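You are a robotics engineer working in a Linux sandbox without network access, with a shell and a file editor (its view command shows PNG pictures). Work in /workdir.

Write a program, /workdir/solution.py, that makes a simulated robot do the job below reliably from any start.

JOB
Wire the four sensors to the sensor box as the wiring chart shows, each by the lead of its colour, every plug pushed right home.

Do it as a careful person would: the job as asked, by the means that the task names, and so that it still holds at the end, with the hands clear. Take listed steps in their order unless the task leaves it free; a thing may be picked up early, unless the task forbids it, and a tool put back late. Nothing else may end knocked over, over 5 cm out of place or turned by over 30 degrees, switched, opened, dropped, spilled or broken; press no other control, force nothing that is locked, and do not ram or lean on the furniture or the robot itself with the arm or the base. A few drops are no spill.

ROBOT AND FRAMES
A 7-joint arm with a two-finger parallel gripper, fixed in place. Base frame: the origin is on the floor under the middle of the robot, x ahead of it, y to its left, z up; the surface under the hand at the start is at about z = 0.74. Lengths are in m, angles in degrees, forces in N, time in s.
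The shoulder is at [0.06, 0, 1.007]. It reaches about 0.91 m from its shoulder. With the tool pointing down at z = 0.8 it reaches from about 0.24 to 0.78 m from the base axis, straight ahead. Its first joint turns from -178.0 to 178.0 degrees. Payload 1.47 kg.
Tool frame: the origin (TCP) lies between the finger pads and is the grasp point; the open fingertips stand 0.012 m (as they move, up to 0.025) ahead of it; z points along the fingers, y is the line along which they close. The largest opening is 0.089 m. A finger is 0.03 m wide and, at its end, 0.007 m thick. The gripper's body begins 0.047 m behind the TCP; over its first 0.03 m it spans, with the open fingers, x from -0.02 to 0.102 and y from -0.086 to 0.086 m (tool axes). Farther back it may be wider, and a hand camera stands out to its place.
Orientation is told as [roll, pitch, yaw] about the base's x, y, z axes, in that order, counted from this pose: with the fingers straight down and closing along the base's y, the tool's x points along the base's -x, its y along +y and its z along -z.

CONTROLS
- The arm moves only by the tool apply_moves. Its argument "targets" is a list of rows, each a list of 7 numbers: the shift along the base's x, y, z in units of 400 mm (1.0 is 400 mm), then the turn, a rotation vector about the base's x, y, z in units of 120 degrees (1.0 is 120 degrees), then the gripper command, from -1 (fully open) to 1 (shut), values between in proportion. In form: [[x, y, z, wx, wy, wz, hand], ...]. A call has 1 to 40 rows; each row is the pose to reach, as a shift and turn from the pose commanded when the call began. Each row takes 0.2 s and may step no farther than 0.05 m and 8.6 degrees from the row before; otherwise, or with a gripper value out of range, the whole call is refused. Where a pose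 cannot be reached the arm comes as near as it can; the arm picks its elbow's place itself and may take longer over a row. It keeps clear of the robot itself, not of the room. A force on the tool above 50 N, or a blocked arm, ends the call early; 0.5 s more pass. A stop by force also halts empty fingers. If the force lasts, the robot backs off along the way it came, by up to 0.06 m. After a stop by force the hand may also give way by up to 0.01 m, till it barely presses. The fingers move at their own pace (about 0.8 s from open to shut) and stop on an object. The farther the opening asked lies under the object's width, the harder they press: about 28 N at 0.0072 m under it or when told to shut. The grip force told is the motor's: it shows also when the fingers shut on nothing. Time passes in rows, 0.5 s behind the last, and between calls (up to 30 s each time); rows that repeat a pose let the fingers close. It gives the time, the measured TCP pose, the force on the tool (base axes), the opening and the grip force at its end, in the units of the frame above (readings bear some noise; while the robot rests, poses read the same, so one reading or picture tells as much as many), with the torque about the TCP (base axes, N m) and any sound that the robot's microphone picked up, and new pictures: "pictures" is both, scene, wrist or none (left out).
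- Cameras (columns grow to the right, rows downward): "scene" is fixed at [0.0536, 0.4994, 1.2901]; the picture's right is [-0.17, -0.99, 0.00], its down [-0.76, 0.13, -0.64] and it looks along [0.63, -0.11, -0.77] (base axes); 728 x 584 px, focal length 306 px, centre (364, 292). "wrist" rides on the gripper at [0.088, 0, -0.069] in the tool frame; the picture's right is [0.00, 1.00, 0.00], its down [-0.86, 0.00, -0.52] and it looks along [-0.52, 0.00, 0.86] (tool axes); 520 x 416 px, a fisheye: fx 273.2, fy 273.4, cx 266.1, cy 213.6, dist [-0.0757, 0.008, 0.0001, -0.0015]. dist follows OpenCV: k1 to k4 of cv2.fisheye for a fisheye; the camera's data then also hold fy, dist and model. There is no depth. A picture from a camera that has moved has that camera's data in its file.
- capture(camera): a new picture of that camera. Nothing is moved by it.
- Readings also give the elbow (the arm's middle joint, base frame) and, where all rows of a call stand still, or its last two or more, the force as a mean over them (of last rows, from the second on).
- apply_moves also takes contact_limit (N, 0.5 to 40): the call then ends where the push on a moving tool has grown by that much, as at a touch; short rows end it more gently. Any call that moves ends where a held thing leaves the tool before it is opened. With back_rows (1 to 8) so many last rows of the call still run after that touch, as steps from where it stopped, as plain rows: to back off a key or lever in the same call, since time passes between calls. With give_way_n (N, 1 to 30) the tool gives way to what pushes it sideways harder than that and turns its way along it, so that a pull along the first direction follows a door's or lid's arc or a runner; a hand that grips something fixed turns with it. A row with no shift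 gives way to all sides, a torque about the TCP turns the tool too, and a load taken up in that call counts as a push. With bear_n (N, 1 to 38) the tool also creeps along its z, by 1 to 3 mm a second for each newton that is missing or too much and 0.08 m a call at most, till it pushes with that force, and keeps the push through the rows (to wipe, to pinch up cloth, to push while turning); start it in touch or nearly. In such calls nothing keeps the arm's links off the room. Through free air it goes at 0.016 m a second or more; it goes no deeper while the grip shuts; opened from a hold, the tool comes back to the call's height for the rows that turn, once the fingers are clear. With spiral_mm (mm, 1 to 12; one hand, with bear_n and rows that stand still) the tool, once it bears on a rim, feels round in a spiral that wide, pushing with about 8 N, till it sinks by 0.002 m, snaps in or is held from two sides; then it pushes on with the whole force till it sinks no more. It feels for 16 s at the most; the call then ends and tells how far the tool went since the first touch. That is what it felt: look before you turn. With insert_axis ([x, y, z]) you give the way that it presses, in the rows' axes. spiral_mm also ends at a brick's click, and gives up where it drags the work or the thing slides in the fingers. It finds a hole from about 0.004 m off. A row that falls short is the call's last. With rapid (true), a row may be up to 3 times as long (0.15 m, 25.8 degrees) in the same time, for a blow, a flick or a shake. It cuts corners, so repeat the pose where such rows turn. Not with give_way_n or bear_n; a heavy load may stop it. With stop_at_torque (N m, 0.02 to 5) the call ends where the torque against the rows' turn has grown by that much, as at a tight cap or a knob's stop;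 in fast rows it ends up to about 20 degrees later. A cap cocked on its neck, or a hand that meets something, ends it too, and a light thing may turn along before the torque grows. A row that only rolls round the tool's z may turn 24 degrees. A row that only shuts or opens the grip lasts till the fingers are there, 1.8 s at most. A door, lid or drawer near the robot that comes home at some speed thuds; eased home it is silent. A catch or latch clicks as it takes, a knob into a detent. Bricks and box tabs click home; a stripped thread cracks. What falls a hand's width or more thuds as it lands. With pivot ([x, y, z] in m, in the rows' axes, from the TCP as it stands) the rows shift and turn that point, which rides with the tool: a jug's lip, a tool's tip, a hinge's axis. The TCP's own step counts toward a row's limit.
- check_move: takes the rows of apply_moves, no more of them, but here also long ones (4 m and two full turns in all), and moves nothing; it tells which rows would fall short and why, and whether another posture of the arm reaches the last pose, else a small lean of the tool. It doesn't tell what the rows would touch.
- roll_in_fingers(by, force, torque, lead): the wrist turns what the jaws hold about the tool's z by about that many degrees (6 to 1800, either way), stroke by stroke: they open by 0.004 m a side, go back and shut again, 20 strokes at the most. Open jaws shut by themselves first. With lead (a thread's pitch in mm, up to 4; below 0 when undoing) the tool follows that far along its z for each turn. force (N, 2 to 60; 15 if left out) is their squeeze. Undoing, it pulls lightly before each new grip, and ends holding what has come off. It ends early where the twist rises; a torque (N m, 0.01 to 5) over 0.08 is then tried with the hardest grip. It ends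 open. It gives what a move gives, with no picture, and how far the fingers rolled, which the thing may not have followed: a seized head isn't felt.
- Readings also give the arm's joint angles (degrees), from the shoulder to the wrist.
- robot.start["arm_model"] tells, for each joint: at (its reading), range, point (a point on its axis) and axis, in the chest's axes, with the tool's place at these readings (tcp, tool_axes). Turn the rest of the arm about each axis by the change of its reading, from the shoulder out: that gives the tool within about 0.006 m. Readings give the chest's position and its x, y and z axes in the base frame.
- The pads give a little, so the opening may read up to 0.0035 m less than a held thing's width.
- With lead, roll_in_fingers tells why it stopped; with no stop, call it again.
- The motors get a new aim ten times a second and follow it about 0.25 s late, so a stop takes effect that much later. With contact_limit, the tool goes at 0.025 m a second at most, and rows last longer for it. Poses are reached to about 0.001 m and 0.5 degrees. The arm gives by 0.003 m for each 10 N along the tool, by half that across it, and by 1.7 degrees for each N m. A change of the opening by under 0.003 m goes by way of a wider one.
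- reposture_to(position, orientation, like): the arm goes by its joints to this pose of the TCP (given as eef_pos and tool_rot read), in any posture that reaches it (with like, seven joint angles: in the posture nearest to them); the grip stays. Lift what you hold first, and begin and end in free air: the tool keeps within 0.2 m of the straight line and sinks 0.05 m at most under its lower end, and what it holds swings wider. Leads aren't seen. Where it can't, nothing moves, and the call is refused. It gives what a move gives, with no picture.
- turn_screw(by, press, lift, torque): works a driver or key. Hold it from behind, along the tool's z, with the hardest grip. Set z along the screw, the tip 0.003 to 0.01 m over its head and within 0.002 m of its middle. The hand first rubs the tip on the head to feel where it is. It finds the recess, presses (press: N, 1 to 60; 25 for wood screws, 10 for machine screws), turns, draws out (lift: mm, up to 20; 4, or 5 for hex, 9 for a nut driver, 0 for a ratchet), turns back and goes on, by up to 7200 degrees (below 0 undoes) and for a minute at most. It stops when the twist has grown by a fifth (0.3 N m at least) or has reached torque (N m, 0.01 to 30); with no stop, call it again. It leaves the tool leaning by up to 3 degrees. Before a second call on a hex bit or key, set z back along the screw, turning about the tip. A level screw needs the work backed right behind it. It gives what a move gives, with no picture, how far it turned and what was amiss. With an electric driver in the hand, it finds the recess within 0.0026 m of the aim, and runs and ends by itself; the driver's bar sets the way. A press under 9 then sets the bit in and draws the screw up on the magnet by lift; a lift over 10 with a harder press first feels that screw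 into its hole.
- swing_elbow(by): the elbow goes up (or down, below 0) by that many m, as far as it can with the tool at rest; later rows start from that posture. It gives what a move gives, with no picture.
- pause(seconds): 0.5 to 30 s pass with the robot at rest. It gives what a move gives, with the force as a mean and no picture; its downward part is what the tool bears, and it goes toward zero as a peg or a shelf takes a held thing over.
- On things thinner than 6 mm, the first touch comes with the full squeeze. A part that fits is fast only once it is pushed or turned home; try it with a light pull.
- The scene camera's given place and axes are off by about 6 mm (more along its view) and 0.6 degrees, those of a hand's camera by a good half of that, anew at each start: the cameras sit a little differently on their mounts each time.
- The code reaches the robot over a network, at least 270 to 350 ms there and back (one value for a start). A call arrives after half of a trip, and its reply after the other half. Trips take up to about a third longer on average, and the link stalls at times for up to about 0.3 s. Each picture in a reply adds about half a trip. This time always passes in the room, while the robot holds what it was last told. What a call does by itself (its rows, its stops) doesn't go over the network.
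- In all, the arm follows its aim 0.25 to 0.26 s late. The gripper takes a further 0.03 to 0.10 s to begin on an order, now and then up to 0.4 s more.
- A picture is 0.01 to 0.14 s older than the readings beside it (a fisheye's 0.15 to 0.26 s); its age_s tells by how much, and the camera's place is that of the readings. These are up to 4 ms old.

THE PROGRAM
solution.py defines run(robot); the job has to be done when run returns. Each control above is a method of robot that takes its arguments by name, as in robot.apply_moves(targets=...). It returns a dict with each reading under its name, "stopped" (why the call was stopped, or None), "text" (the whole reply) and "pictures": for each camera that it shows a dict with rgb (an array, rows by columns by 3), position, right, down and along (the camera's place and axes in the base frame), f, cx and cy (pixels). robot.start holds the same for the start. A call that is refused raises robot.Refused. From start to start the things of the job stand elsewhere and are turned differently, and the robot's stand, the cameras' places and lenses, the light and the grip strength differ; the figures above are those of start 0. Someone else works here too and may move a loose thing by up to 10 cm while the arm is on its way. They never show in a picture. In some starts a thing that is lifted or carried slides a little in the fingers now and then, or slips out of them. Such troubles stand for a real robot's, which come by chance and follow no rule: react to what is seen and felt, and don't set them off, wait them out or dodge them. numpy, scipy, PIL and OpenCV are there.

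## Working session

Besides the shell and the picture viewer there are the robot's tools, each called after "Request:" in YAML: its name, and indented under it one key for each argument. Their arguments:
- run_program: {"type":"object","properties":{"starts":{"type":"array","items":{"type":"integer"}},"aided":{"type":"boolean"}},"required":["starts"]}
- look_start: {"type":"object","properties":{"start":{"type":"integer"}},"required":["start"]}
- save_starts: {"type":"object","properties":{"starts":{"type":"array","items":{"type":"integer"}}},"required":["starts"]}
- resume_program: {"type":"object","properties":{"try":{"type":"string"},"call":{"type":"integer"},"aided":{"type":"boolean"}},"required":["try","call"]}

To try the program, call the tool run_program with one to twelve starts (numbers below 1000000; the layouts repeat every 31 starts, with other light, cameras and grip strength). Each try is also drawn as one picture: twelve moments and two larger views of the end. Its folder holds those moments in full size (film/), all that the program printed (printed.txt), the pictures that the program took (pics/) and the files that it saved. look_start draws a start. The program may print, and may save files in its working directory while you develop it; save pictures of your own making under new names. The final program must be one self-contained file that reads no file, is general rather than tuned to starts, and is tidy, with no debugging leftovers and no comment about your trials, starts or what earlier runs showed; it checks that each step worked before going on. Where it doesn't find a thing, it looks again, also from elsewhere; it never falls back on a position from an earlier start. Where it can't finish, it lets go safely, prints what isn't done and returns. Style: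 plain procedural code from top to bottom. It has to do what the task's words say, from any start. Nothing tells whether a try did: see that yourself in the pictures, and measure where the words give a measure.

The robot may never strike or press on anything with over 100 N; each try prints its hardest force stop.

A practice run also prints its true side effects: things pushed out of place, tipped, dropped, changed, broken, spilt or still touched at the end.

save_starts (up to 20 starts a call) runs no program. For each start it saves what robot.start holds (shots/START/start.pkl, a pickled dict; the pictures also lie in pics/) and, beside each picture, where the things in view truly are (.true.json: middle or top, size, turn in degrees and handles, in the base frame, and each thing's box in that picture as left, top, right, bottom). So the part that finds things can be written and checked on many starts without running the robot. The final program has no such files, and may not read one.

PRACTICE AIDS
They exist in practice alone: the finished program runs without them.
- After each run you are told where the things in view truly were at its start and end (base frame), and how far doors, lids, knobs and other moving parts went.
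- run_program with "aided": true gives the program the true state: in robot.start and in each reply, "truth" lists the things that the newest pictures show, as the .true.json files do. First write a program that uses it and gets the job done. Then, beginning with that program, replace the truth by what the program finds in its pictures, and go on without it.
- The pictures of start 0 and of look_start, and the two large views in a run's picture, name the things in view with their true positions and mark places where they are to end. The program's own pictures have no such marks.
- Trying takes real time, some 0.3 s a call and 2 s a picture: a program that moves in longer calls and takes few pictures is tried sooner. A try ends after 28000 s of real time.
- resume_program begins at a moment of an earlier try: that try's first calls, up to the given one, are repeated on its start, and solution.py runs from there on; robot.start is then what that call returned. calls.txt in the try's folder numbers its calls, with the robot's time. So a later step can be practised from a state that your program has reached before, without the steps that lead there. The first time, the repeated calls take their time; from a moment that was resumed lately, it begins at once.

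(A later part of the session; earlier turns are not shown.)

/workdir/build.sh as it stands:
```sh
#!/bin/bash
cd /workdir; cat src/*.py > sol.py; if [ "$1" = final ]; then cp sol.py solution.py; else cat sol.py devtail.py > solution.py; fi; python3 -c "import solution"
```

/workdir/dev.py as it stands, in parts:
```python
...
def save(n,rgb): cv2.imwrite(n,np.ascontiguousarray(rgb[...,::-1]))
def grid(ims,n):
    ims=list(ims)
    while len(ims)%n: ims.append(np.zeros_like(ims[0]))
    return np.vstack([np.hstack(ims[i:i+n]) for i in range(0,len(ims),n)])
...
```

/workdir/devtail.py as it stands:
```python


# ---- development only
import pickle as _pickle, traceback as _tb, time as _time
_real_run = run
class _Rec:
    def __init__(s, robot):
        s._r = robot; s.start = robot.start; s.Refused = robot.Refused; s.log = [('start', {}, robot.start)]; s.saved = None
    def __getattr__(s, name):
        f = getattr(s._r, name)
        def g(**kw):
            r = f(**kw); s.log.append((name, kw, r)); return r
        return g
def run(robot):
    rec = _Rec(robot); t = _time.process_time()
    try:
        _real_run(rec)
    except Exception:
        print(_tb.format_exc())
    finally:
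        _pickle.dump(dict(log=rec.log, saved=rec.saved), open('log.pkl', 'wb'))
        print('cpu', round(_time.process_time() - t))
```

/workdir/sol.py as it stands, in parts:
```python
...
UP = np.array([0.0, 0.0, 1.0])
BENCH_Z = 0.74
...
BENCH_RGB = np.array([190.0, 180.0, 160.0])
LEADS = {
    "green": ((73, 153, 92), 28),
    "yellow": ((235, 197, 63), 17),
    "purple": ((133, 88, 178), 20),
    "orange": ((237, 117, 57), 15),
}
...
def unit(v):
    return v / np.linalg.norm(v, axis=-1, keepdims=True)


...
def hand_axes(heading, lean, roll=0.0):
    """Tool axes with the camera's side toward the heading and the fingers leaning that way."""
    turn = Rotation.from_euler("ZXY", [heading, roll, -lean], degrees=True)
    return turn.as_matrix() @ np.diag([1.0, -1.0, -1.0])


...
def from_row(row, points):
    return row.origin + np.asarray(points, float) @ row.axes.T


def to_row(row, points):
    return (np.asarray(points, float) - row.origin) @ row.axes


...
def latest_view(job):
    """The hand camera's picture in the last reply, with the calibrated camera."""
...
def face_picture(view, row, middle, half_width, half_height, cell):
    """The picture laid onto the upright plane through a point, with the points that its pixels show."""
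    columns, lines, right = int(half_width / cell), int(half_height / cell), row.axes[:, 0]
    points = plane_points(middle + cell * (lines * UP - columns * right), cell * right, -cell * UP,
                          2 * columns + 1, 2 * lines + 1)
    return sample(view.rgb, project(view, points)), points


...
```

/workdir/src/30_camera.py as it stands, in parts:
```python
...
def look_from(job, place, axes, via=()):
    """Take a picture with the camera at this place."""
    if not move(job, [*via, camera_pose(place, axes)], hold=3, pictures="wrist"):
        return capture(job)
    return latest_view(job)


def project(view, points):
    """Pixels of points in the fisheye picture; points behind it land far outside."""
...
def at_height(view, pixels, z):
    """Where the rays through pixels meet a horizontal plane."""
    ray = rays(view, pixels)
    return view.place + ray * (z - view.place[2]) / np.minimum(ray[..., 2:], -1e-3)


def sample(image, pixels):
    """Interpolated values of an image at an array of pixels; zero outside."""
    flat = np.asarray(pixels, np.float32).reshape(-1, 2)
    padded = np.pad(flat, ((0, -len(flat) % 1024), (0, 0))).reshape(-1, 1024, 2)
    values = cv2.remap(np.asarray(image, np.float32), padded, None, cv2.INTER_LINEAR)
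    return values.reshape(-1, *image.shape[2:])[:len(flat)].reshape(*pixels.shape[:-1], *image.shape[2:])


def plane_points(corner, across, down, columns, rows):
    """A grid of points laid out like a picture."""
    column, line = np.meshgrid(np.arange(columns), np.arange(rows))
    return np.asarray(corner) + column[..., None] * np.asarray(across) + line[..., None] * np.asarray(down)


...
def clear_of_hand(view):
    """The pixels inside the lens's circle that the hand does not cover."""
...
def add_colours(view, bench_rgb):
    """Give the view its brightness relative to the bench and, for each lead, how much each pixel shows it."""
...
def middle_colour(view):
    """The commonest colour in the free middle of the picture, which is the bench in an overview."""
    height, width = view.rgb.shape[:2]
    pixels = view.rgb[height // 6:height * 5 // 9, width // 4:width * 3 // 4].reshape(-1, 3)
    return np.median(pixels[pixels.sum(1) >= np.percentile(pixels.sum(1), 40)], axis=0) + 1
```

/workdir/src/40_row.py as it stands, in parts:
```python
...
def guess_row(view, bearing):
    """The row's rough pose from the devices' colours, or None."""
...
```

```bash
cd /workdir && cat src/30_camera.py src/40_row.py src/90_run.py; cat dev.py
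```

```text
# ---------------------------------------------------------------- pictures

def with_mount(view, mount):
    """The view with its camera shifted and turned on the mount by these six numbers."""
    axes = view.given_axes @ Rotation.from_rotvec(mount[3:]).as_matrix()
    return SimpleNamespace(**{**vars(view), "place": view.given_place + view.given_axes @ mount[:3], "axes": axes})


def latest_view(job):
    """The hand camera's picture in the last reply, with the calibrated camera."""
    picture = job.reading["pictures"]["wrist"]
    place, axes = tool_pose(job)
    u, _, v = np.linalg.svd(np.column_stack([picture["right"], picture["down"], picture["along"]]))
    view = SimpleNamespace(rgb=np.asarray(picture["rgb"]), tool_place=place, tool_axes=axes,
                           opening=job.reading["gripper_width"], given_place=place + axes @ CAMERA, given_axes=u @ v,
                           focal=np.array([picture["f"], picture.get("fy", picture["f"])]),
                           centre=np.array([picture["cx"], picture["cy"]]), dist=np.array(picture["dist"]))
    return with_mount(view, job.mount)


def capture(job):
    job.reading = {**job.reading, **job.robot.capture(camera="wrist")}
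    return latest_view(job)


def camera_pose(place, axes):
    """The tool pose that puts the camera at this place."""
    return np.asarray(place, float) - axes @ CAMERA, axes


def look_from(job, place, axes, via=()):
    """Take a picture with the camera at this place."""
    if not move(job, [*via, camera_pose(place, axes)], hold=3, pictures="wrist"):
        return capture(job)
    return latest_view(job)


def project(view, points):
    """Pixels of points in the fisheye picture; points behind it land far outside."""
    local = (np.asarray(points) - view.place) @ view.axes
    radius = np.hypot(local[..., 0], local[..., 1]) + 1e-12
    angle = np.arctan2(radius, local[..., 2])
    square, k = angle * angle, view.dist
    bent = angle * (1 + square * (k[0] + square * (k[1] + square * (k[2] + square * k[3]))))
    return view.centre + view.focal * local[..., :2] * (np.where(angle < 1.35, bent, 9.0) / radius)[..., None]


def rays(view, pixels):
    """Unit vectors from the camera through pixels."""
    flat = (np.asarray(pixels, float) - view.centre) / view.focal
    bent = np.linalg.norm(flat, axis=-1, keepdims=True) + 1e-12
    angle, k = bent, view.dist
    for _ in range(8):
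        square = angle * angle
        angle = bent / (1 + square * (k[0] + square * (k[1] + square * (k[2] + square * k[3]))))
    return np.concatenate([np.sin(angle) * flat / bent, np.cos(angle)], -1) @ view.axes.T


def at_height(view, pixels, z):
    """Where the rays through pixels meet a horizontal plane."""
    ray = rays(view, pixels)
    return view.place + ray * (z - view.place[2]) / np.minimum(ray[..., 2:], -1e-3)


def sample(image, pixels):
    """Interpolated values of an image at an array of pixels; zero outside."""
    flat = np.asarray(pixels, np.float32).reshape(-1, 2)
    padded = np.pad(flat, ((0, -len(flat) % 1024), (0, 0))).reshape(-1, 1024, 2)
    values = cv2.remap(np.asarray(image, np.float32), padded, None, cv2.INTER_LINEAR)
    return values.reshape(-1, *image.shape[2:])[:len(flat)].reshape(*pixels.shape[:-1], *image.shape[2:])


def plane_points(corner, across, down, columns, rows):
    """A grid of points laid out like a picture."""
    column, line = np.meshgrid(np.arange(columns), np.arange(rows))
    return np.asarray(corner) + column[..., None] * np.asarray(across) + line[..., None] * np.asarray(down)


def hand_blocks(opening):
    """Blocks in the tool frame that hold the nearly shut gripper and its camera."""
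    half, wide = opening / 2, FINGER_HALF_WIDTH
    blocks = [((-0.025, -0.060, -0.100), (0.025, 0.060, -0.047)), ((-0.042, -0.055, -0.200), (0.042, 0.055, -0.100))]
    for top, end, thickness in ((0.004, FINGER_END, 0.007), (-0.015, 0.004, 0.012), (-0.028, -0.015, 0.024),
                                (-0.047, -0.028, 0.048)):
        blocks += [((-wide, half, top), (wide, half + thickness, end)),
                   ((-wide, -half - thickness, top), (wide, -half, end))]
    return blocks


def outline(view, shapes, grow=0):
    """A mask of the picture's parts covered by convex shapes, each given by points."""
    mask = np.zeros(view.rgb.shape[:2], np.uint8)
    for points in shapes:
        spread = points[:, None] + (points[None] - points[:, None]) * np.linspace(0, 1, 5)[:, None, None, None]
        pixels = project(view, spread.reshape(-1, 3))
        pixels = pixels[np.abs(pixels - view.centre).max(-1) < 600]
        if len(pixels) > 2:
            cv2.fillConvexPoly(mask, cv2.convexHull(pixels.round().astype(np.int32)), 1)
    return cv2.dilate(mask, np.ones((2 * grow + 1, 2 * grow + 1), np.uint8)) > 0


def clear_of_hand(view):
    """The pixels inside the lens's circle that the hand does not cover."""
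    height, width = view.rgb.shape[:2]
    line, column = np.mgrid[:height, :width]
    inside = np.hypot(column - view.centre[0], line - view.centre[1]) < 0.96 * view.focal[0]
    hand = [view.tool_place + block_corners(*block) @ view.tool_axes.T for block in hand_blocks(view.opening)[2:]]
    return inside & (line < 0.88 * height) & ~outline(view, hand, grow=3)


def chroma(relative):
    """Hue in degrees and strength of colours given relative to the bench's colour."""
    red, green, blue = np.moveaxis(relative, -1, 0)
    a, b = (2 * red - green - blue) / np.sqrt(6), (green - blue) / np.sqrt(2)
    return np.degrees(np.arctan2(b, a)), np.hypot(a, b) / (relative.mean(-1) + 0.12)


def add_colours(view, bench_rgb):
    """Give the view its brightness relative to the bench and, for each lead, how much each pixel shows it."""
    view.relative = view.rgb.astype(np.float32) / np.asarray(bench_rgb, np.float32)
    view.bright = view.relative.mean(-1)
    view.hue, view.strength = chroma(cv2.GaussianBlur(view.relative, (0, 0), 0.6))
    view.shows = {}
    for colour, (rgb, tolerance) in LEADS.items():
        hue, strength = chroma(np.array(rgb) / BENCH_RGB)
        likeness = np.clip((tolerance - np.abs(wrap(view.hue - hue))) / 5 + 0.5, 0, 1)
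        view.shows[colour] = (likeness * np.minimum(view.strength / strength, 1.2)).astype(np.float32)
    return view


def middle_colour(view):
    """The commonest colour in the free middle of the picture, which is the bench in an overview."""
    height, width = view.rgb.shape[:2]
    pixels = view.rgb[height // 6:height * 5 // 9, width // 4:width * 3 // 4].reshape(-1, 3)
    return np.median(pixels[pixels.sum(1) >= np.percentile(pixels.sum(1), 40)], axis=0) + 1


# ------------------------------------------------------ the row of devices

def bearing_of_leads(job):
    """The direction from the base in which the first picture shows lead colours; else the hand's."""
    view = latest_view(job)
    add_colours(view, middle_colour(view))
    line, column = np.nonzero(np.maximum(view.shows["green"], view.shows["purple"]) * (view.bright > 0.3) > 0.6)
    points = at_height(view, np.column_stack([column, line]), BENCH_Z)
    points = points[np.hypot(points[:, 0], points[:, 1]) < 1.2]
    return heading_of(np.median(points, axis=0) if len(points) > 30 else view.tool_place)


def guess_row(view, bearing):
    """The row's rough pose from the devices' colours, or None."""
    add_colours(view, middle_colour(view))
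    seen = clear_of_hand(view)
    red = (np.abs(wrap(view.hue - 2)) < 14) & (view.strength > 0.35)
    blue = (np.abs(wrap(view.hue + 133)) < 18) & (view.strength > 0.4)
    dark = (view.bright < 0.8) & ~red & ~blue
    bench = (view.bright > 0.72) & (view.strength < 0.1)
    parts = [(red, -0.235, 0.020, 0.048), (blue, -0.150, 0.020, 0.048), (dark, 0.0, 0.085, 0.058),
             (dark, 0.150, 0.020, 0.048)]
    probes = []
    for mask, middle, half, depth in parts:
        spread = middle + np.linspace(-half, half, 5)
        probes.append((mask, 0.078, [(s, d) for s in spread for d in (0.002, depth)]))
        probes.append((mask, 0.012, [(s, 0.0) for s in spread]))
    probes.append((bench, 0.0, [(s, -0.010) for s in np.linspace(-0.25, 0.25, 21)]))
    cell, half = 0.003, 200
    corner = view.place * [1, 1, 0] + 0.15 * level(bearing) - [half * cell, half * cell, 0]
    grid = plane_points(corner, [0, cell, 0], [cell, 0, 0], 2 * half, 2 * half)
    maps = [sample(mask & seen, project(view, grid + (BENCH_Z + z) * UP)) for mask, z, _ in probes]
    best_score, best = 0.62 * len(probes), None
    for heading in bearing + np.arange(-50, 51, 2.0):
        axes, score = make_row(corner, heading).axes[:2, :2], 0
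        for values, (_, _, spots) in zip(maps, probes):
            for i, j in (np.array(spots) @ axes.T / cell).round().astype(int):
                score = score + values[90 + i:310 + i, 90 + j:310 + j] / len(spots)
        i, j = np.unravel_index(score.argmax(), score.shape)
        if score[i, j] > best_score:
            best_score, best = score[i, j], make_row(grid[90 + i, 90 + j] + BENCH_Z * UP, heading)
    return best


def face_picture(view, row, middle, half_width, half_height, cell):
    """The picture laid onto the upright plane through a point, with the points that its pixels show."""
    columns, lines, right = int(half_width / cell), int(half_height / cell), row.axes[:, 0]
    points = plane_points(middle + cell * (lines * UP - columns * right), cell * right, -cell * UP,
                          2 * columns + 1, 2 * lines + 1)
    return sample(view.rgb, project(view, points)), points


def ring_response(picture, cell):
    """How much each place of a face picture looks like a socket: a bright ring round a dark hole."""
    size = int(0.011 / cell)
    radius = np.hypot(*np.mgrid[-size:size + 1, -size:size + 1]) * cell
    pattern = np.exp(-((radius - 0.0084) / 0.0011) ** 2) - 0.7 * (radius < 0.0042)
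    grey = np.log(picture.mean(-1) + 10).astype(np.float32)
    grey += np.random.default_rng(0).normal(0, 0.02, grey.shape).astype(np.float32)
    return np.pad(cv2.matchTemplate(grey, pattern.astype(np.float32), cv2.TM_CCOEFF_NORMED), size)


def align_row(view, row):
    """The row's pose from the eight sockets in a picture from in front, or None."""
    cell = 0.0005
    picture, points = face_picture(view, row, from_row(row, [0, 0, SOCKET_HEIGHT]), 0.31, 0.045, cell)
    response = cv2.dilate(ring_response(picture, cell), np.ones((5, 5), np.uint8))
    best_score, best = 0.3, None
    for turn in np.arange(-6, 6.1, 0.5):
        for depth in np.arange(-0.02, 0.021, 0.002):
            tried = make_row(from_row(row, [0, depth, 0]), row.heading + turn)
            slide, lift = np.meshgrid(np.arange(-0.02, 0.021, 0.001), np.arange(-0.012, 0.013, 0.002))
            local = np.stack(np.broadcast_arrays(slide[..., None] + SOCKET_PLACES, 0.0,
                                                 lift[..., None] + SOCKET_HEIGHT), -1)
            eye, ray = to_row(row, view.place), (from_row(tried, local) - view.place) @ row.axes
            on_plane = eye - ray * eye[1] / ray[..., 1:2] - to_row(row, points[0, 0])
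            score = sample(response, on_plane[..., ::2] * [1, -1] / cell).mean(-1) - 3 * np.abs(lift)
            k = np.unravel_index(score.argmax(), score.shape)
            if score[k] > best_score:
                best_score, best = score[k], make_row(from_row(tried, [slide[k], 0, lift[k]]), tried.heading)
    return best


def find_ring(view, row, expected, reach):
    """The pixel of the socket's middle near the expected point, or None."""
    sight = view.place - expected
    if np.linalg.norm(sight) > 0.27 or -unit(sight) @ row.axes[:, 1] < 0.33:
        return None
    cell = 0.00025
    picture, points = face_picture(view, row, expected, 0.0125 + reach, 0.0125 + reach, cell)
    response = ring_response(picture, cell)
    line, column = np.unravel_index(response.argmax(), response.shape)
    around = points[max(line - 44, 0):line + 45:11, max(column - 44, 0):column + 45:11]
    if response[line, column] < 0.35 or sample(view.seen, project(view, around)).min() < 1:
        return None
    grey = np.log(picture.mean(-1) + 10)
    grey = ndimage.gaussian_filter(grey, 1) - ndimage.gaussian_filter(grey, 12)
    radii, angles = np.arange(4, 42)[:, None], np.arange(48) * np.pi / 24

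    def asymmetry(middle):
        circles = ndimage.map_coordinates(grey, [line + middle[1] + radii * np.sin(angles),
                                                 column + middle[0] + radii * np.cos(angles)], order=1, mode="nearest")
        return (circles - circles.mean(1, keepdims=True)).ravel()

    across, down = least_squares(asymmetry, [0.1, 0.1], loss="soft_l1", f_scale=0.05, max_nfev=20).x
    return project(view, points[line, column] + cell * (across * row.axes[:, 0] - down * UP))


def adjust(views, row, mount, sockets, reach):
    """Fit the camera's mount, the row and its sockets to the rings seen; also gives the error in pixels."""
    sightings = []
    for index, view in enumerate(views):
        for socket, point in enumerate(sockets):
            pixel = find_ring(with_mount(view, mount), row, point, reach)
            if pixel is not None:
                sightings.append((index, socket, pixel))
    if len(sightings) < 20 or len({socket for _, socket, _ in sightings}) < 8:
        return row, mount, sockets, np.inf
    drawing = np.column_stack([SOCKET_PLACES, np.zeros(8), np.full(8, SOCKET_HEIGHT)])

    def unpack(x):
        fitted = make_row(x[6:9], np.degrees(x[9]))
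        return fitted, x[:6], from_row(fitted, drawing + x[10:].reshape(8, 3))

    def errors(x):
        points, cameras = unpack(x)[2], [with_mount(view, x[:6]) for view in views]
        misses = [project(cameras[index], points[socket]) - pixel for index, socket, pixel in sightings]
        return np.concatenate([*misses, x[:3] * 0.2 / 0.006, x[3:6] * 0.2 / 0.007, x[10:] * 0.2 / 0.0003])

    first = np.concatenate([mount, row.origin, [np.radians(row.heading)], np.zeros(24)])
    fit = least_squares(errors, first, loss="soft_l1", f_scale=0.3, x_scale=0.001)
    return *unpack(fit.x), float(np.median(np.linalg.norm(fit.fun[:2 * len(sightings)].reshape(-1, 2), axis=1)))


def look_at_row(job, place, turn, lean):
    """A picture from a place in row coordinates, the hand turned against the row by so much."""
    view = look_from(job, from_row(job.row, place), hand_axes(job.row.heading + turn, lean))
    view.seen = clear_of_hand(view)
    return view


def find_row(job):
    """Look round for the row of devices and leave its pose in job.row."""
    first = bearing_of_leads(job)
    job.opening = WORK_OPENING
    for turn in (0, 20, -20, 45, -45, 75, -75, 110, -110):
        bearing = first + turn
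        pose = camera_pose(0.50 * level(bearing) + (BENCH_Z + 0.41) * UP, hand_axes(bearing, 42))
        if not reposture(job, *pose):
            continue
        set_opening(job, WORK_OPENING, rows=4, pictures="wrist")
        job.row = guess_row(latest_view(job), bearing)
        if job.row is not None:
            return
    raise GiveUp("the sensors and the box were not found")


def survey_sockets(job):
    """Measure the sockets and the camera's mount; gives the pictures taken."""
    for height in (0.20, 0.18, 0.22):
        front = look_at_row(job, (0, -0.17, height), 0, 50)
        row = align_row(front, job.row)
        if row is None:
            continue
        job.row = row
        views = [front] + [look_at_row(job, place, turn, lean) for place, turn, lean in (
            ((-0.17, -0.10, 0.16), 0, 40), ((-0.13, -0.07, 0.15), 0, 22), ((-0.10, -0.11, 0.15), -60, 15),
            ((0.00, -0.08, 0.15), 0, 22), ((0.10, -0.11, 0.15), 60, 15), ((0.18, -0.07, 0.15), 0, 22),
            ((0.15, -0.11, 0.17), 0, 45))]
        mount = job.mount
        sockets = from_row(row, [(s, 0, SOCKET_HEIGHT) for s in SOCKET_PLACES])
        for reach in (0.014, 0.004):
            row, mount, sockets, error = adjust(views, row, mount, sockets, reach)
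        if error < 0.7:
            job.row, job.mount, job.sockets = row, mount, sockets
            return [with_mount(view, mount) for view in views]
    raise GiveUp("the sockets could not be measured")


def run(robot):
    job = SimpleNamespace(robot=robot, reading=robot.start, opening=FULL_OPENING, snapped=False, mount=np.zeros(6))
    find_row(job)
    print("row", job.row.origin.round(4), round(job.row.heading, 2))
    views = survey_sockets(job)
    print("row", job.row.origin.round(4), round(job.row.heading, 2), (job.mount * 1000).round(1))
    look_at_row(job, (0, -0.09, 0.36), 0, 64)
    look_at_row(job, (-0.12, -0.16, 0.33), 0, 25)
    look_at_row(job, (0.12, -0.16, 0.33), 0, 25)
    job.robot.saved = dict(row=job.row, mount=job.mount, sockets=job.sockets)
import numpy as np, cv2, pickle, json
def project(cam,P):
    P=np.asarray(P,float); d=P-np.asarray(cam['position'])
    x=d@np.asarray(cam['right']);y=d@np.asarray(cam['down']);z=d@np.asarray(cam['along'])
    if cam.get('model')=='fisheye':
        r=np.hypot(x,y)+1e-12; th=np.arctan2(r,z); k=cam['dist']; t2=th*th
        td=th*(1+t2*(k[0]+t2*(k[1]+t2*(k[2]+t2*k[3]))))
        td=np.where(th<1.35,td,50)
        return np.stack([cam['cx']+cam['f']*td*x/r,cam['cy']+cam['fy']*td*y/r],-1)
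    z=np.maximum(z,1e-6)
    return np.stack([cam['cx']+cam['f']*x/z,cam['cy']+cam['f']*y/z],-1)
def plane(cam,o,u,v,nu,nv):
    a,b=np.meshgrid(np.arange(nu),np.arange(nv))
    P=np.asarray(o)+a[...,None]*np.asarray(u)+b[...,None]*np.asarray(v)
    uv=project(cam,P).astype(np.float32)
    return cv2.remap(cam['rgb'],uv[...,0],uv[...,1],cv2.INTER_CUBIC)
def start(i): return pickle.load(open(f'shots/{i}/start.pkl','rb'))
def truth(i):
    T=[]
    for c in('scene','wrist'):
        for t in json.load(open(f'shots/{i}/pics/000_{c}.true.json'))['things']:
            if not any(t['name']==s['name'] and t['centre']==s['centre'] for s in T): T.append(t)
    return T
def save(n,rgb): cv2.imwrite(n,np.ascontiguousarray(rgb[...,::-1]))
def grid(ims,n):
    ims=list(ims)
    while len(ims)%n: ims.append(np.zeros_like(ims[0]))
    return np.vstack([np.hstack(ims[i:i+n]) for i in range(0,len(ims),n)])
def loadpic(p):
    c=json.load(open(p[:-4]+'.json')); c={k:(np.array(v) if isinstance(v,list) else v) for k,v in c.items()}
    c['rgb']=cv2.imread(p)[...,::-1].copy(); return c
```

```bash
cd /workdir && ./build.sh && ls runs
```

```text
003_start0
004_start0
005_start0
006_start0
007_start10
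007_start12
007_start15
007_start2
007_start20
007_start23
007_start5
007_start6
```

Request:
run_program:
  starts: [0,15,10,20]

```text
start 0: the program ran to its end; ended at 40 s after 13 calls; force stops 0; side effects: none; picture: runs/008_start0/film.png
truly, at the start (base frame, m): green lead middle [0.638, 0.274, 0.743]; green plug middle [0.515, 0.307, 0.747], turned -114.0 degrees; green plug middle [0.532, 0.349, 0.747], turned 65.0 degrees; yellow lead middle [0.503, 0.276, 0.743]; yellow plug middle [0.416, 0.348, 0.747], turned -121.0 degrees; yellow plug middle [0.438, 0.389, 0.747], turned 63.0 degrees; purple lead middle [0.193, 0.463, 0.743]; purple plug middle [0.295, 0.386, 0.747], turned -116.0 degrees; purple plug middle [0.315, 0.427, 0.747], turned -116.0 degrees; orange lead middle [0.324, 0.586, 0.743]; orange plug middle [0.383, 0.473, 0.747], turned -152.0 degrees; orange plug middle [0.421, 0.5, 0.747], turned -145.0 degrees
truly, at the end (base frame, m): green lead middle [0.638, 0.274, 0.743]; green plug middle [0.515, 0.307, 0.747], turned -114.0 degrees; green plug middle [0.532, 0.349, 0.747], turned 65.0 degrees; yellow lead middle [0.503, 0.276, 0.743]; yellow plug middle [0.416, 0.348, 0.747], turned -121.0 degrees; yellow plug middle [0.438, 0.389, 0.747], turned 63.0 degrees; purple lead middle [0.193, 0.463, 0.743]; purple plug middle [0.295, 0.386, 0.747], turned -116.0 degrees; purple plug middle [0.315, 0.427, 0.747], turned -116.0 degrees; orange lead middle [0.324, 0.586, 0.743]; orange plug middle [0.383, 0.473, 0.747], turned -152.0 degrees; orange plug middle [0.421, 0.5, 0.747], turned -145.0 degrees; blue case middle [0.714, 0.113, 0.748], turned -42.0 degrees; orange case middle [0.799, 0.198,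 0.748], turned -49.0 degrees
truly, parts that move: brown mailer left inner wall turns from 90 (shut) to 0 (open) degrees: -0 at the start, -0 to -0 on the way, -0 at the end
row [0.4946 0.4874 0.74  ] 43.7
row [0.4915 0.4767 0.7407] 44.99 [ 3.2  5.7  6.9 -3.7  3.6 -5.7]
cpu 3

start 15: the program ran to its end; ended at 39 s after 13 calls; force stops 0; side effects: none; picture: runs/008_start15/film.png
truly, at the start (base frame, m): green lead middle [0.541, 0.33, 0.744]; green plug middle [0.46, 0.401, 0.747], turned -121.0 degrees; green plug middle [0.483, 0.441, 0.747], turned 60.0 degrees; yellow lead middle [0.56, 0.266, 0.743]; yellow plug middle [0.433, 0.278, 0.747], turned 81.0 degrees; yellow plug middle [0.445, 0.322, 0.748], turned -14.0 degrees; purple lead middle [0.174, 0.51, 0.743]; purple plug middle [0.27, 0.424, 0.747], turned 60.0 degrees; purple plug middle [0.294, 0.463, 0.747], turned 61.0 degrees; orange lead middle [0.232, 0.572, 0.743]; orange plug middle [0.344, 0.51, 0.747], turned 73.0 degrees; orange plug middle [0.359, 0.553, 0.747], turned 72.0 degrees
truly, at the end (base frame, m): green lead middle [0.541, 0.33, 0.744]; green plug middle [0.46, 0.401, 0.747], turned -121.0 degrees; green plug middle [0.483, 0.441, 0.747], turned 60.0 degrees; yellow lead middle [0.56, 0.266, 0.743]; yellow plug middle [0.433, 0.278, 0.747], turned 81.0 degrees; yellow plug middle [0.445, 0.322, 0.748], turned -14.0 degrees; purple lead middle [0.174, 0.51, 0.743]; purple plug middle [0.27, 0.424, 0.747], turned 60.0 degrees; purple plug middle [0.294, 0.463, 0.747], turned 61.0 degrees; orange lead middle [0.232, 0.572, 0.743]; orange plug middle [0.344, 0.51, 0.747], turned 73.0 degrees; orange plug middle [0.359, 0.553, 0.747],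 turned 72.0 degrees; blue case middle [0.679, 0.148, 0.748], turned -42.0 degrees
truly, parts that move: brown mailer left inner wall turns from 90 (shut) to 0 (open) degrees: -0 at the start, -0 to -0 on the way, -0 at the end; brown mailer left wall top turns from 90 (shut) to 0 (open) degrees: -0 at the start, -0 to -0 on the way, -0 at the end
row [0.4576 0.5191 0.74  ] 44.23
row [0.4563 0.5122 0.7404] 44.99 [ 0.7  3.4  6.  -1.5  3.1 -3.5]
cpu 3

start 10: the program ran to its end; ended at 41 s after 13 calls; force stops 0; side effects: none; picture: runs/008_start10/film.png
truly, at the start (base frame, m): green lead middle [0.593, 0.262, 0.743]; green plug middle [0.503, 0.354, 0.747], turned -149.0 degrees; green plug middle [0.541, 0.379, 0.747], turned 36.0 degrees; yellow lead middle [0.566, 0.128, 0.743]; yellow plug middle [0.461, 0.203, 0.747], turned 48.0 degrees; yellow plug middle [0.494, 0.235, 0.747], turned 45.0 degrees; purple lead middle [0.374, 0.425, 0.743]; purple plug middle [0.392, 0.298, 0.747], turned 20.0 degrees; purple plug middle [0.436, 0.313, 0.747], turned 25.0 degrees; orange lead middle [0.334, 0.588, 0.743]; orange plug middle [0.374, 0.469, 0.747], turned -150.0 degrees; orange plug middle [0.416, 0.488, 0.747], turned 25.0 degrees
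truly, at the end (base frame, m): green lead middle [0.593, 0.262, 0.743]; green plug middle [0.503, 0.354, 0.747], turned -149.0 degrees; green plug middle [0.541, 0.379, 0.747], turned 36.0 degrees; yellow lead middle [0.566, 0.128, 0.743]; yellow plug middle [0.461, 0.203, 0.747], turned 48.0 degrees; yellow plug middle [0.494, 0.235, 0.747], turned 45.0 degrees; purple lead middle [0.374, 0.425, 0.743]; purple plug middle [0.392, 0.298, 0.747], turned 20.0 degrees; purple plug middle [0.436, 0.313, 0.747], turned 25.0 degrees; orange lead middle [0.334, 0.588, 0.743]; orange plug middle [0.374, 0.469, 0.747], turned -150.0 degrees; orange plug middle [0.416, 0.488, 0.747], turned 25.0 degrees; blue case middle [0.75, 0.078, 0.748], turned -42.0 degrees; orange case middle [0.834, 0.163, 0.748], turned -49.0 degrees
truly, parts that move: brown mailer left inner wall turns from 90 (shut) to 0 (open) degrees: -0 at the start, -0 to -0 on the way, -0 at the end; brown mailer left wall top turns from 90 (shut) to 0 (open) degrees: -0 at the start, -0 to -0 on the way, -0 at the end
row [0.53   0.4395 0.74  ] 44.83
row [0.5266 0.4416 0.741 ] 44.93 [-3.9  3.7 -2.7  3.7  1.2  9.4]
cpu 3

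start 20: the program ran to its end; ended at 41 s after 13 calls; force stops 0; side effects: none; picture: runs/008_start20/film.png
truly, at the start (base frame, m): green lead middle [0.694, 0.113, 0.745]; green plug middle [0.631, 0.224, 0.747], turned 21.0 degrees; green plug middle [0.678, 0.242, 0.747], turned 13.0 degrees; yellow lead middle [0.706, 0.085, 0.745]; yellow plug middle [0.578, 0.111, 0.748], turned 66.0 degrees; yellow plug middle [0.601, 0.154, 0.748], turned -19.0 degrees; purple lead middle [0.303, 0.418, 0.745]; purple plug middle [0.377, 0.311, 0.748], turned -66.0 degrees; purple plug middle [0.399, 0.34, 0.748], turned 16.0 degrees; orange lead middle [0.396, 0.354, 0.743]; orange plug middle [0.496, 0.273, 0.747], turned -119.0 degrees; orange plug middle [0.518, 0.314, 0.747], turned 60.0 degrees
truly, at the end (base frame, m): green lead middle [0.694, 0.113, 0.745]; green plug middle [0.631, 0.224, 0.747], turned 21.0 degrees; green plug middle [0.678, 0.242, 0.747], turned 13.0 degrees; yellow lead middle [0.706, 0.085, 0.745]; yellow plug middle [0.578, 0.111, 0.748], turned 66.0 degrees; yellow plug middle [0.601, 0.154, 0.748], turned -19.0 degrees; purple lead middle [0.303, 0.418, 0.745]; purple plug middle [0.377, 0.311, 0.748], turned -66.0 degrees; purple plug middle [0.399, 0.34, 0.748], turned 16.0 degrees; orange lead middle [0.396, 0.354, 0.743]; orange plug middle [0.496, 0.273, 0.747], turned -119.0 degrees; orange plug middle [0.518, 0.314, 0.747], turned 60.0 degrees; blue case middle [0.82, 0.007, 0.748], turned -42.0 degrees; wiring chart middle [0.813, 0.444, 0.873], turned -48.0 degrees; orange case middle [0.905, 0.092, 0.748], turned -49.0 degrees
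truly, parts that move: brown mailer left inner wall turns from 90 (shut) to 0 (open) degrees: -0 at the start, -0 to -0 on the way, -0 at the end
row [0.6013 0.3649 0.74  ] 44.11
row [0.5974 0.3712 0.7402] 45.08 [-4.8  1.5 -3.5 -2.7 -1.1  2. ]
cpu 3
```

```bash
cd /workdir && cat > rp.py <<'EOF'
import pickle, numpy as np, cv2, importlib
from types import SimpleNamespace
import sol
from dev import save, grid
def load(run):
    d=pickle.load(open(f'runs/{run}/log.pkl','rb')); return d['log'], d['saved']
def views(run, mount=None):
    log,saved=load(run); out=[]; last=None
    for i,(n,kw,r) in enumerate(log):
        if 'eef_pos' in r: last=r
        if 'wrist' in (r.get('pictures') or {}):
            job=SimpleNamespace(reading={**last,**r},mount=saved['mount'] if mount is None else mount)
            v=sol.latest_view(job); v.call=i; out.append(v)
    return out,saved
EOF
python3 -c "
from rp import *
ims=[]
for s in (0,15,10,20):
    V,sv=views(f'008_start{s}'); print(len(V)); ims+=[v.rgb for v in V[-3:]]
save('v/a.png',grid(ims,3))
"
```

```text
13
13
13
13
```

View /workdir/v/a.png

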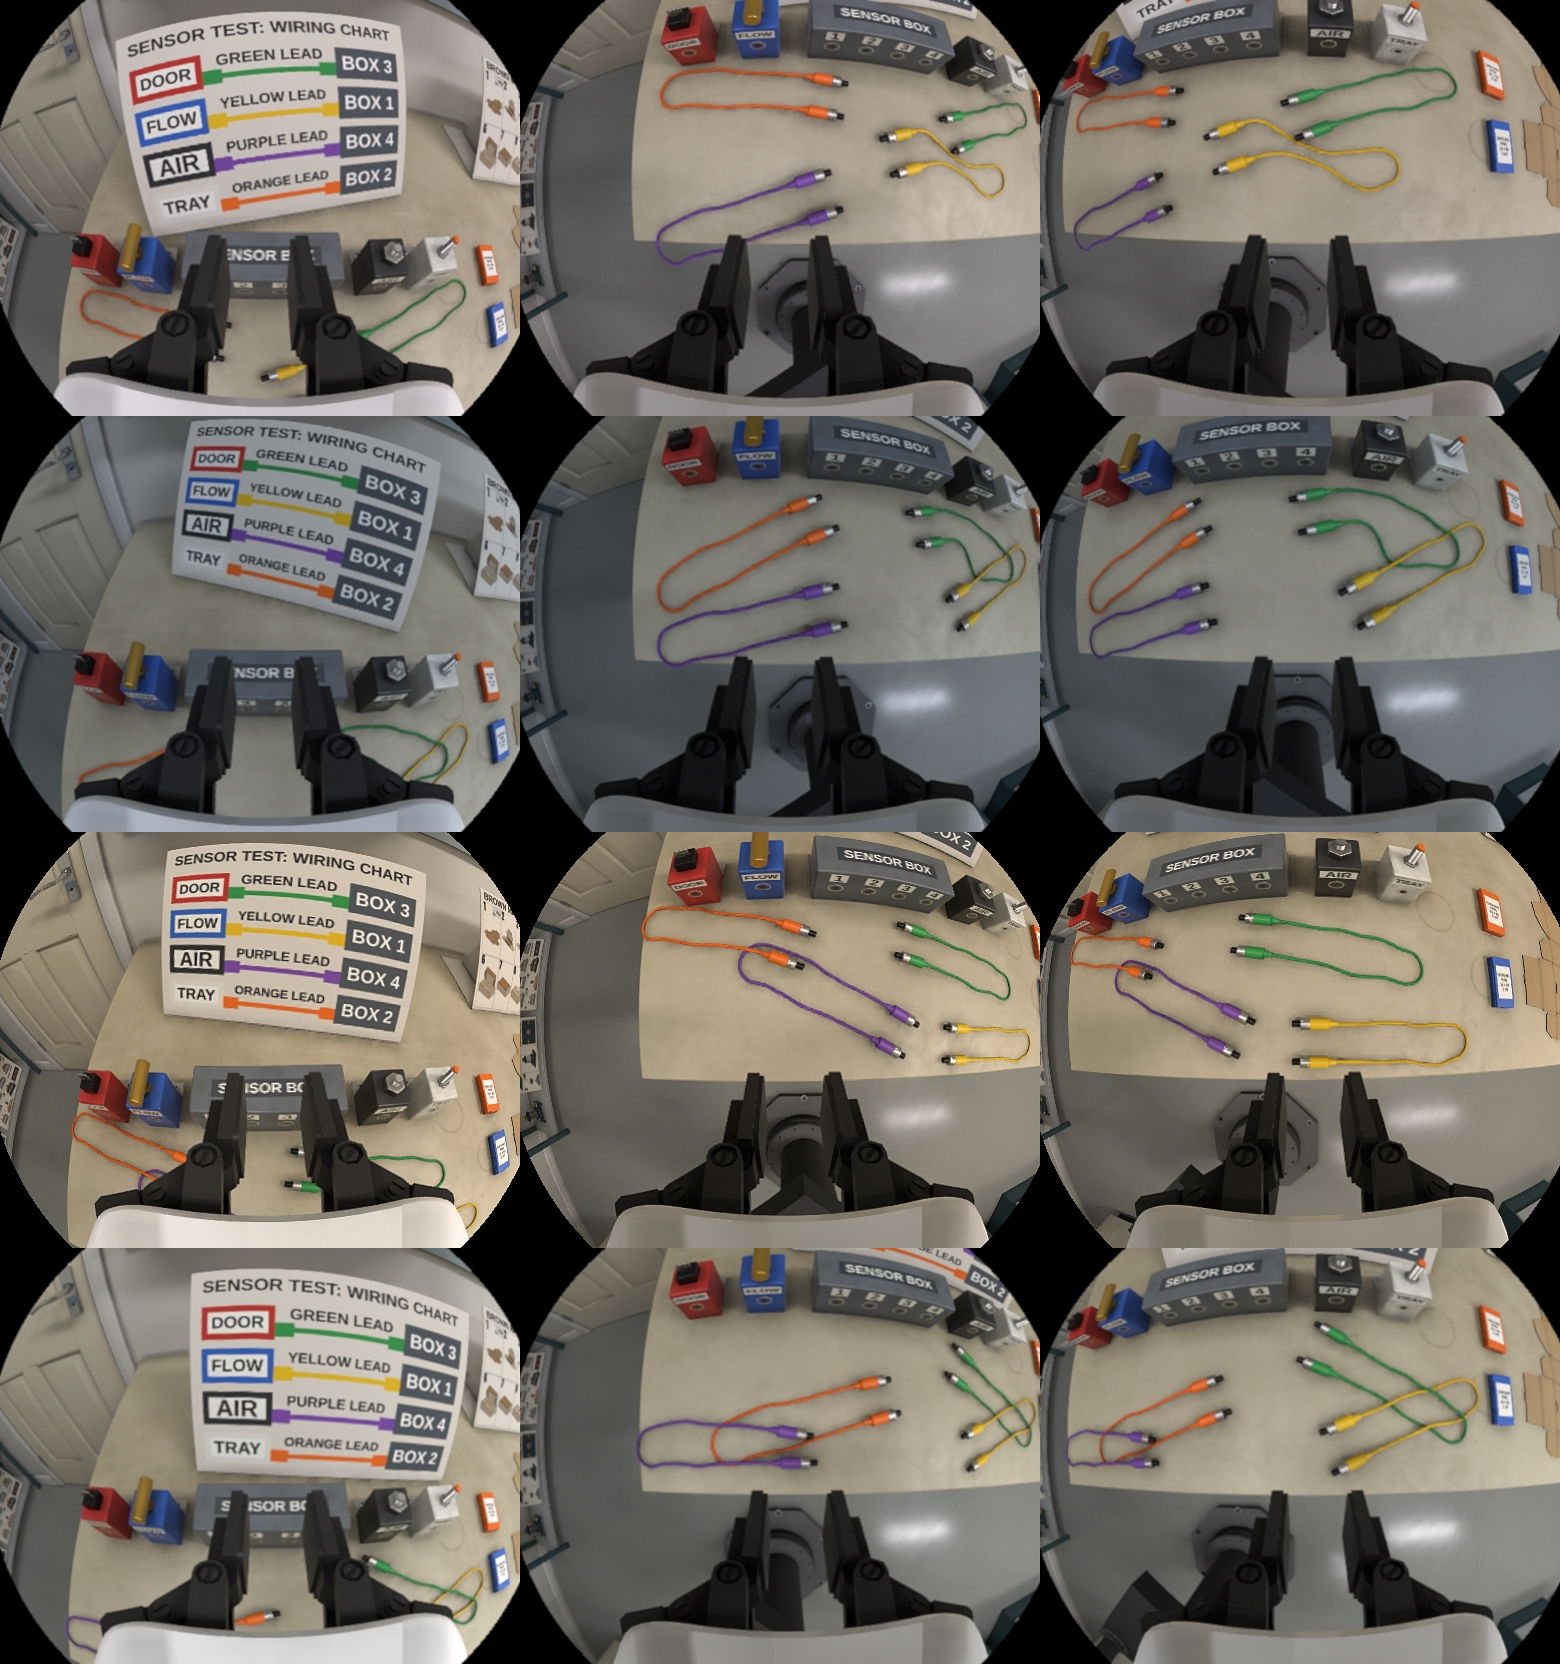

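```bash
cd /workdir && cat > t.py <<'EOF'
from rp import *
from sol import *
ims=[];ims2=[]
for s in (0,15,10,20):
    V,sv=views(f'008_start{s}'); row=sv['row']
    p,_=face_picture(V[-3],row,from_row(row,[0,0.17,0.15]),0.40,0.17,0.001); ims.append(p.astype(np.uint8))
    for k in (2,6):
        p,_=face_picture(V[k],row,from_row(row,[0,0,0.05]),0.10,0.025,0.00025); ims2.append(p.astype(np.uint8))
save('v/a.png',np.vstack([grid(ims,2),grid(ims2,2)]))
EOF
python3 t.py
```

```text
(no output)
```

View /workdir/v/a.png

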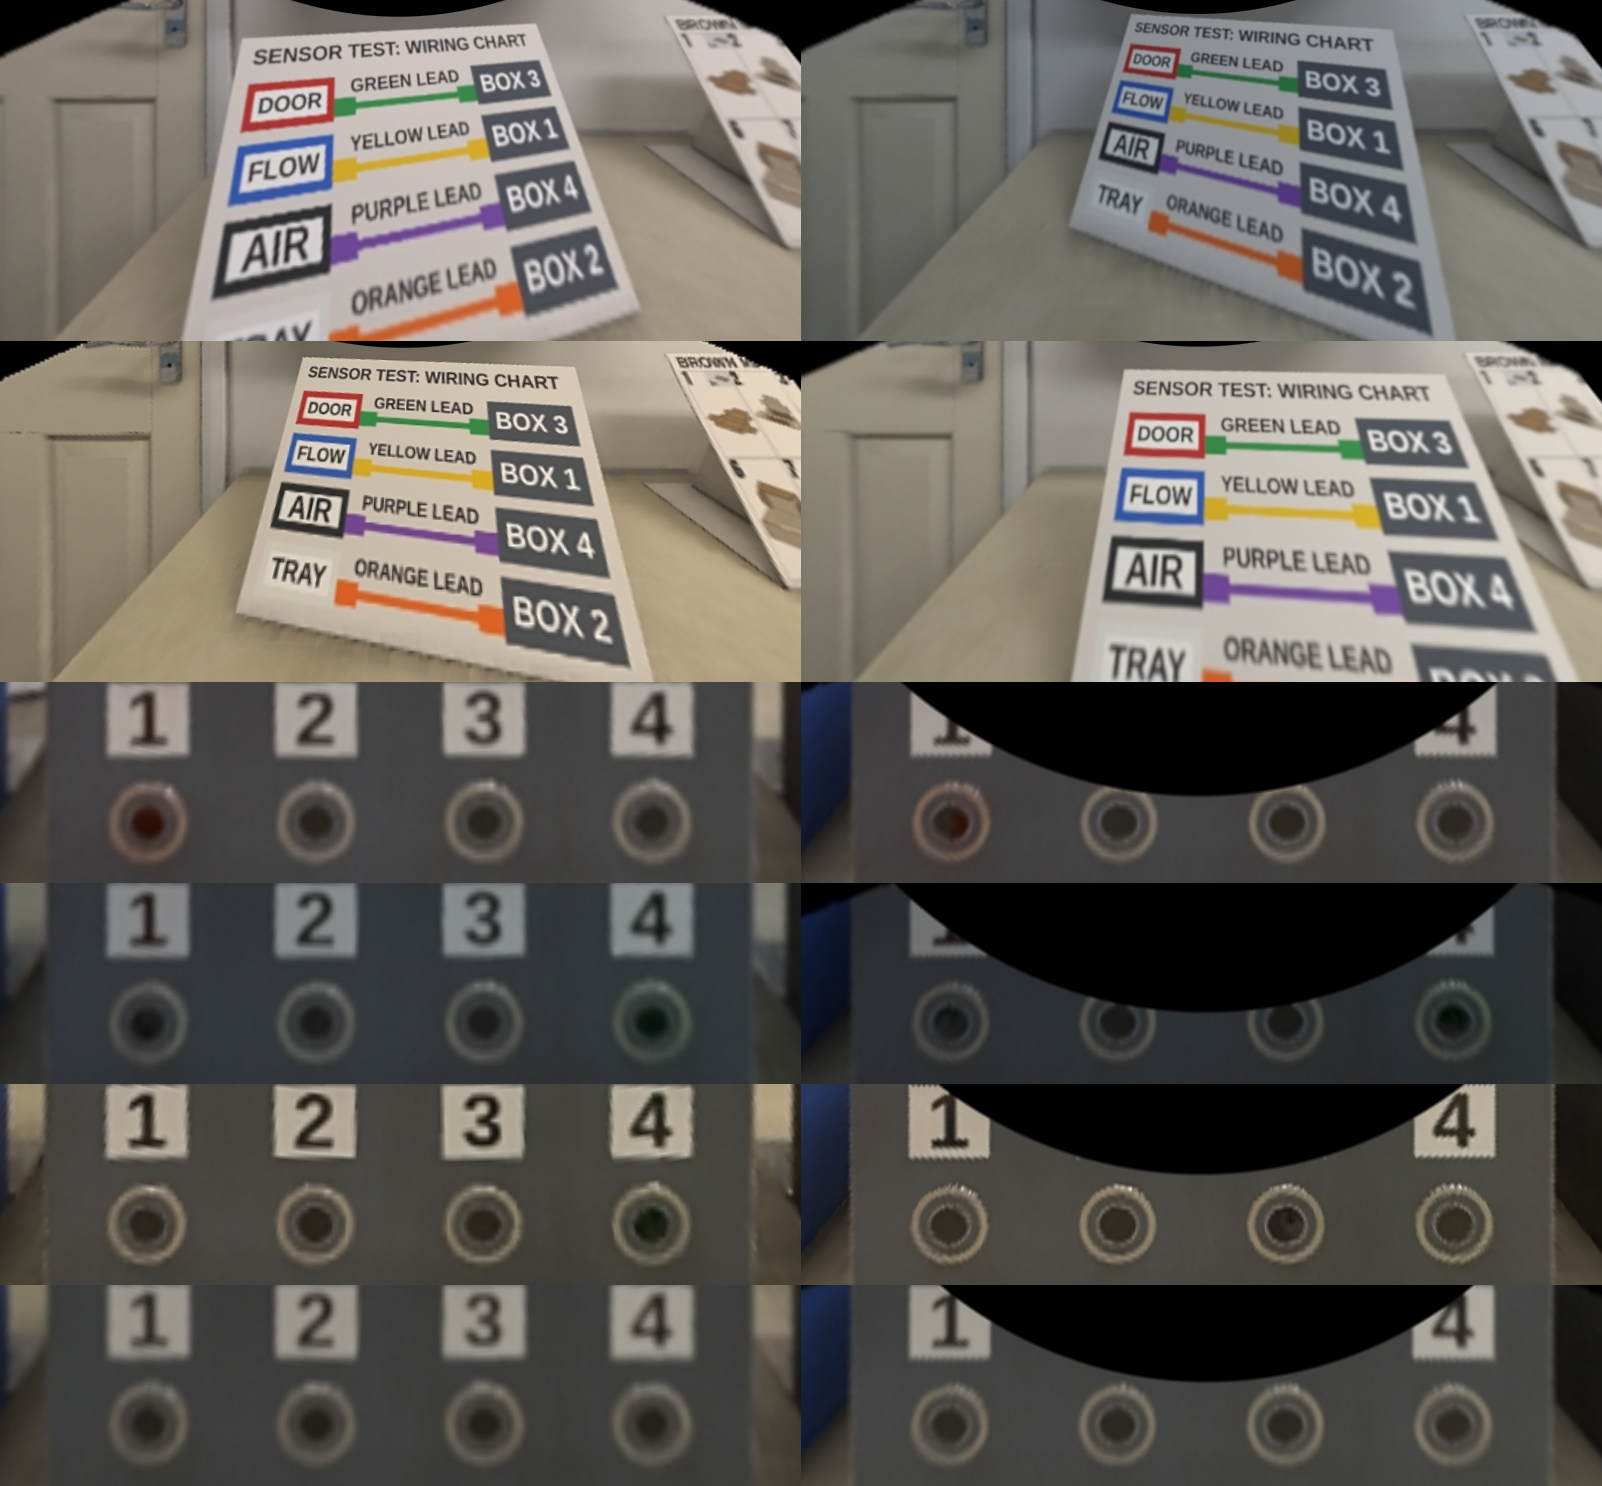

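```bash
cd /workdir && python3 - <<'EOF'
import re
s=open('src/30_camera.py').read()
s+='''

def on_bench(row, points):
    """Which points lie over the part of the bench in front of the devices."""
    local = to_row(row, points)
    return (np.abs(local[..., 0] - 0.02) < 0.29) & (np.abs(local[..., 1] + 0.135) < 0.125)


def colour_view(job, view):
    """Add colours to the view, taking the bench in it as the standard."""
    view.seen = clear_of_hand(view)
    pixels = np.argwhere(view.seen[::4, ::4]) * 4
    pixels = pixels[on_bench(job.row, at_height(view, pixels[:, ::-1], BENCH_Z))]
    if len(pixels) > 300:
        colours = view.rgb[pixels[:, 0], pixels[:, 1]]
        job.bench_rgb = np.median(colours[colours.sum(1) >= np.percentile(colours.sum(1), 40)], axis=0) + 1
    return add_colours(view, job.bench_rgb)
'''
open('src/30_camera.py','w').write(s)
s=open('src/40_row.py').read()
s=s.replace('''    view = look_from(job, from_row(job.row, place), hand_axes(job.row.heading + turn, lean))
    view.seen = clear_of_hand(view)
    return view
''','''    return colour_view(job, look_from(job, from_row(job.row, place), hand_axes(job.row.heading + turn, lean)))
''')
s=s.replace('''        job.row = guess_row(latest_view(job), bearing)
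''','''        view = latest_view(job)
        job.bench_rgb = middle_colour(view)
        job.row = guess_row(add_colours(view, job.bench_rgb), bearing)
''')
s=s.replace('''    add_colours(view, middle_colour(view))
    seen = clear_of_hand(view)
''','''    seen = clear_of_hand(view)
''')
open('src/40_row.py','w').write(s)
EOF
cat > src/45_chart.py <<'EOF'


# --------------------------------------------------------------- the chart

def chart_lines(view, row, points):
    """The two ends of each lead's line, as pixels of the straightened picture, from the top line down."""
    eye, ray = to_row(row, view.place), (points - view.place) @ row.axes
    behind_row = eye[2] + ray[..., 2] * (0.06 - eye[1]) / ray[..., 1] > 0.07
    pixels, lines = project(view, points), []
    for colour in LEADS:
        labels, count = ndimage.label((sample(view.shows[colour] * view.seen, pixels) > 0.5) & behind_row)
        if count == 0:
            return None
        widths = [box[1].stop - box[1].start for box in ndimage.find_objects(labels)]
        spots = np.argwhere(labels == np.argmax(widths) + 1)[:, ::-1].astype(float)
        middle = spots.mean(0)
        way = np.linalg.svd(spots - middle, full_matrices=False)[2][0]
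        way *= np.sign(way[0])
        along = (spots - middle) @ way
        lines.append((colour, middle + np.percentile(along, [1, 99])[:, None] * way))
    return sorted(lines, key=lambda line: line[1][:, 1].mean())


def read_chart(view, front, row):
    """For each lead's colour the sensor's and the box's socket that the chart gives, or None."""
    ahead = unit(row.axes[:, 1] - 0.65 * UP)
    right, down = row.axes[:, 0] / 350, np.cross(ahead, row.axes[:, 0]) / 350
    points = plane_points(view.place + ahead - 400 * right - 250 * down, right, down, 800, 500)
    lines = chart_lines(view, row, points)
    if lines is None:
        return None
    ends = np.concatenate([line for _, line in lines])
    upright = np.array([[x, 50.0 + 100 * k] for k in range(4) for x in (200.0, 500.0)])
    warp = cv2.findHomography(ends, upright)[0]
    if warp is None or np.abs(cv2.perspectiveTransform(ends[None], warp)[0] - upright).max() > 12:
        return None
    chart = cv2.warpPerspective(sample(view.relative, project(view, points)), warp, (720, 400))
    return chart
EOF
./build.sh; cat > t.py <<'EOF'
from rp import *
from sol import *
ims=[];ims2=[]
for s in (0,15,10,20):
    V,sv=views(f'008_start{s}'); row=sv['row']
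    job=SimpleNamespace(row=row,bench_rgb=None)
    for v in V[2:]: colour_view(job,v); print(job.bench_rgb,end='')
    print()
    c=read_chart(V[-3],V[2],row); ims.append(np.clip(c*BENCH_RGB,0,255).astype(np.uint8))
save('v/a.png',grid(ims,2))
EOF
python3 t.py
```

```text
[175. 164. 145.][171. 159. 142.][167. 155. 139.][152. 141. 126.][168. 157. 140.][167. 157. 139.][163. 153. 137.][167. 156. 138.][156. 147. 131.][174. 163. 147.][164. 153. 137.]
[138. 138. 129.][129. 128. 121.][134. 133. 127.][120. 120. 113.][119. 120. 113.][126. 126. 118.][128. 129. 120.][129. 129. 120.][127.5 128.  120. ][129. 129. 122.][133. 134. 126.]
[189. 172. 142.][169. 153. 127.][175. 159. 132.][178. 163. 136.][192. 176. 147.][169. 154. 126.][191. 175. 145.][182. 166. 137.][176. 160. 133.][183. 168. 140.][180. 165. 137.]
[159. 151. 131.][164. 155. 136.][176. 167. 147.][150. 142. 124.][171. 163. 143.][173. 165. 144.][156. 149. 129.][154. 146. 126.][159. 151. 131.][167. 158. 139.][169. 160. 140.]
```

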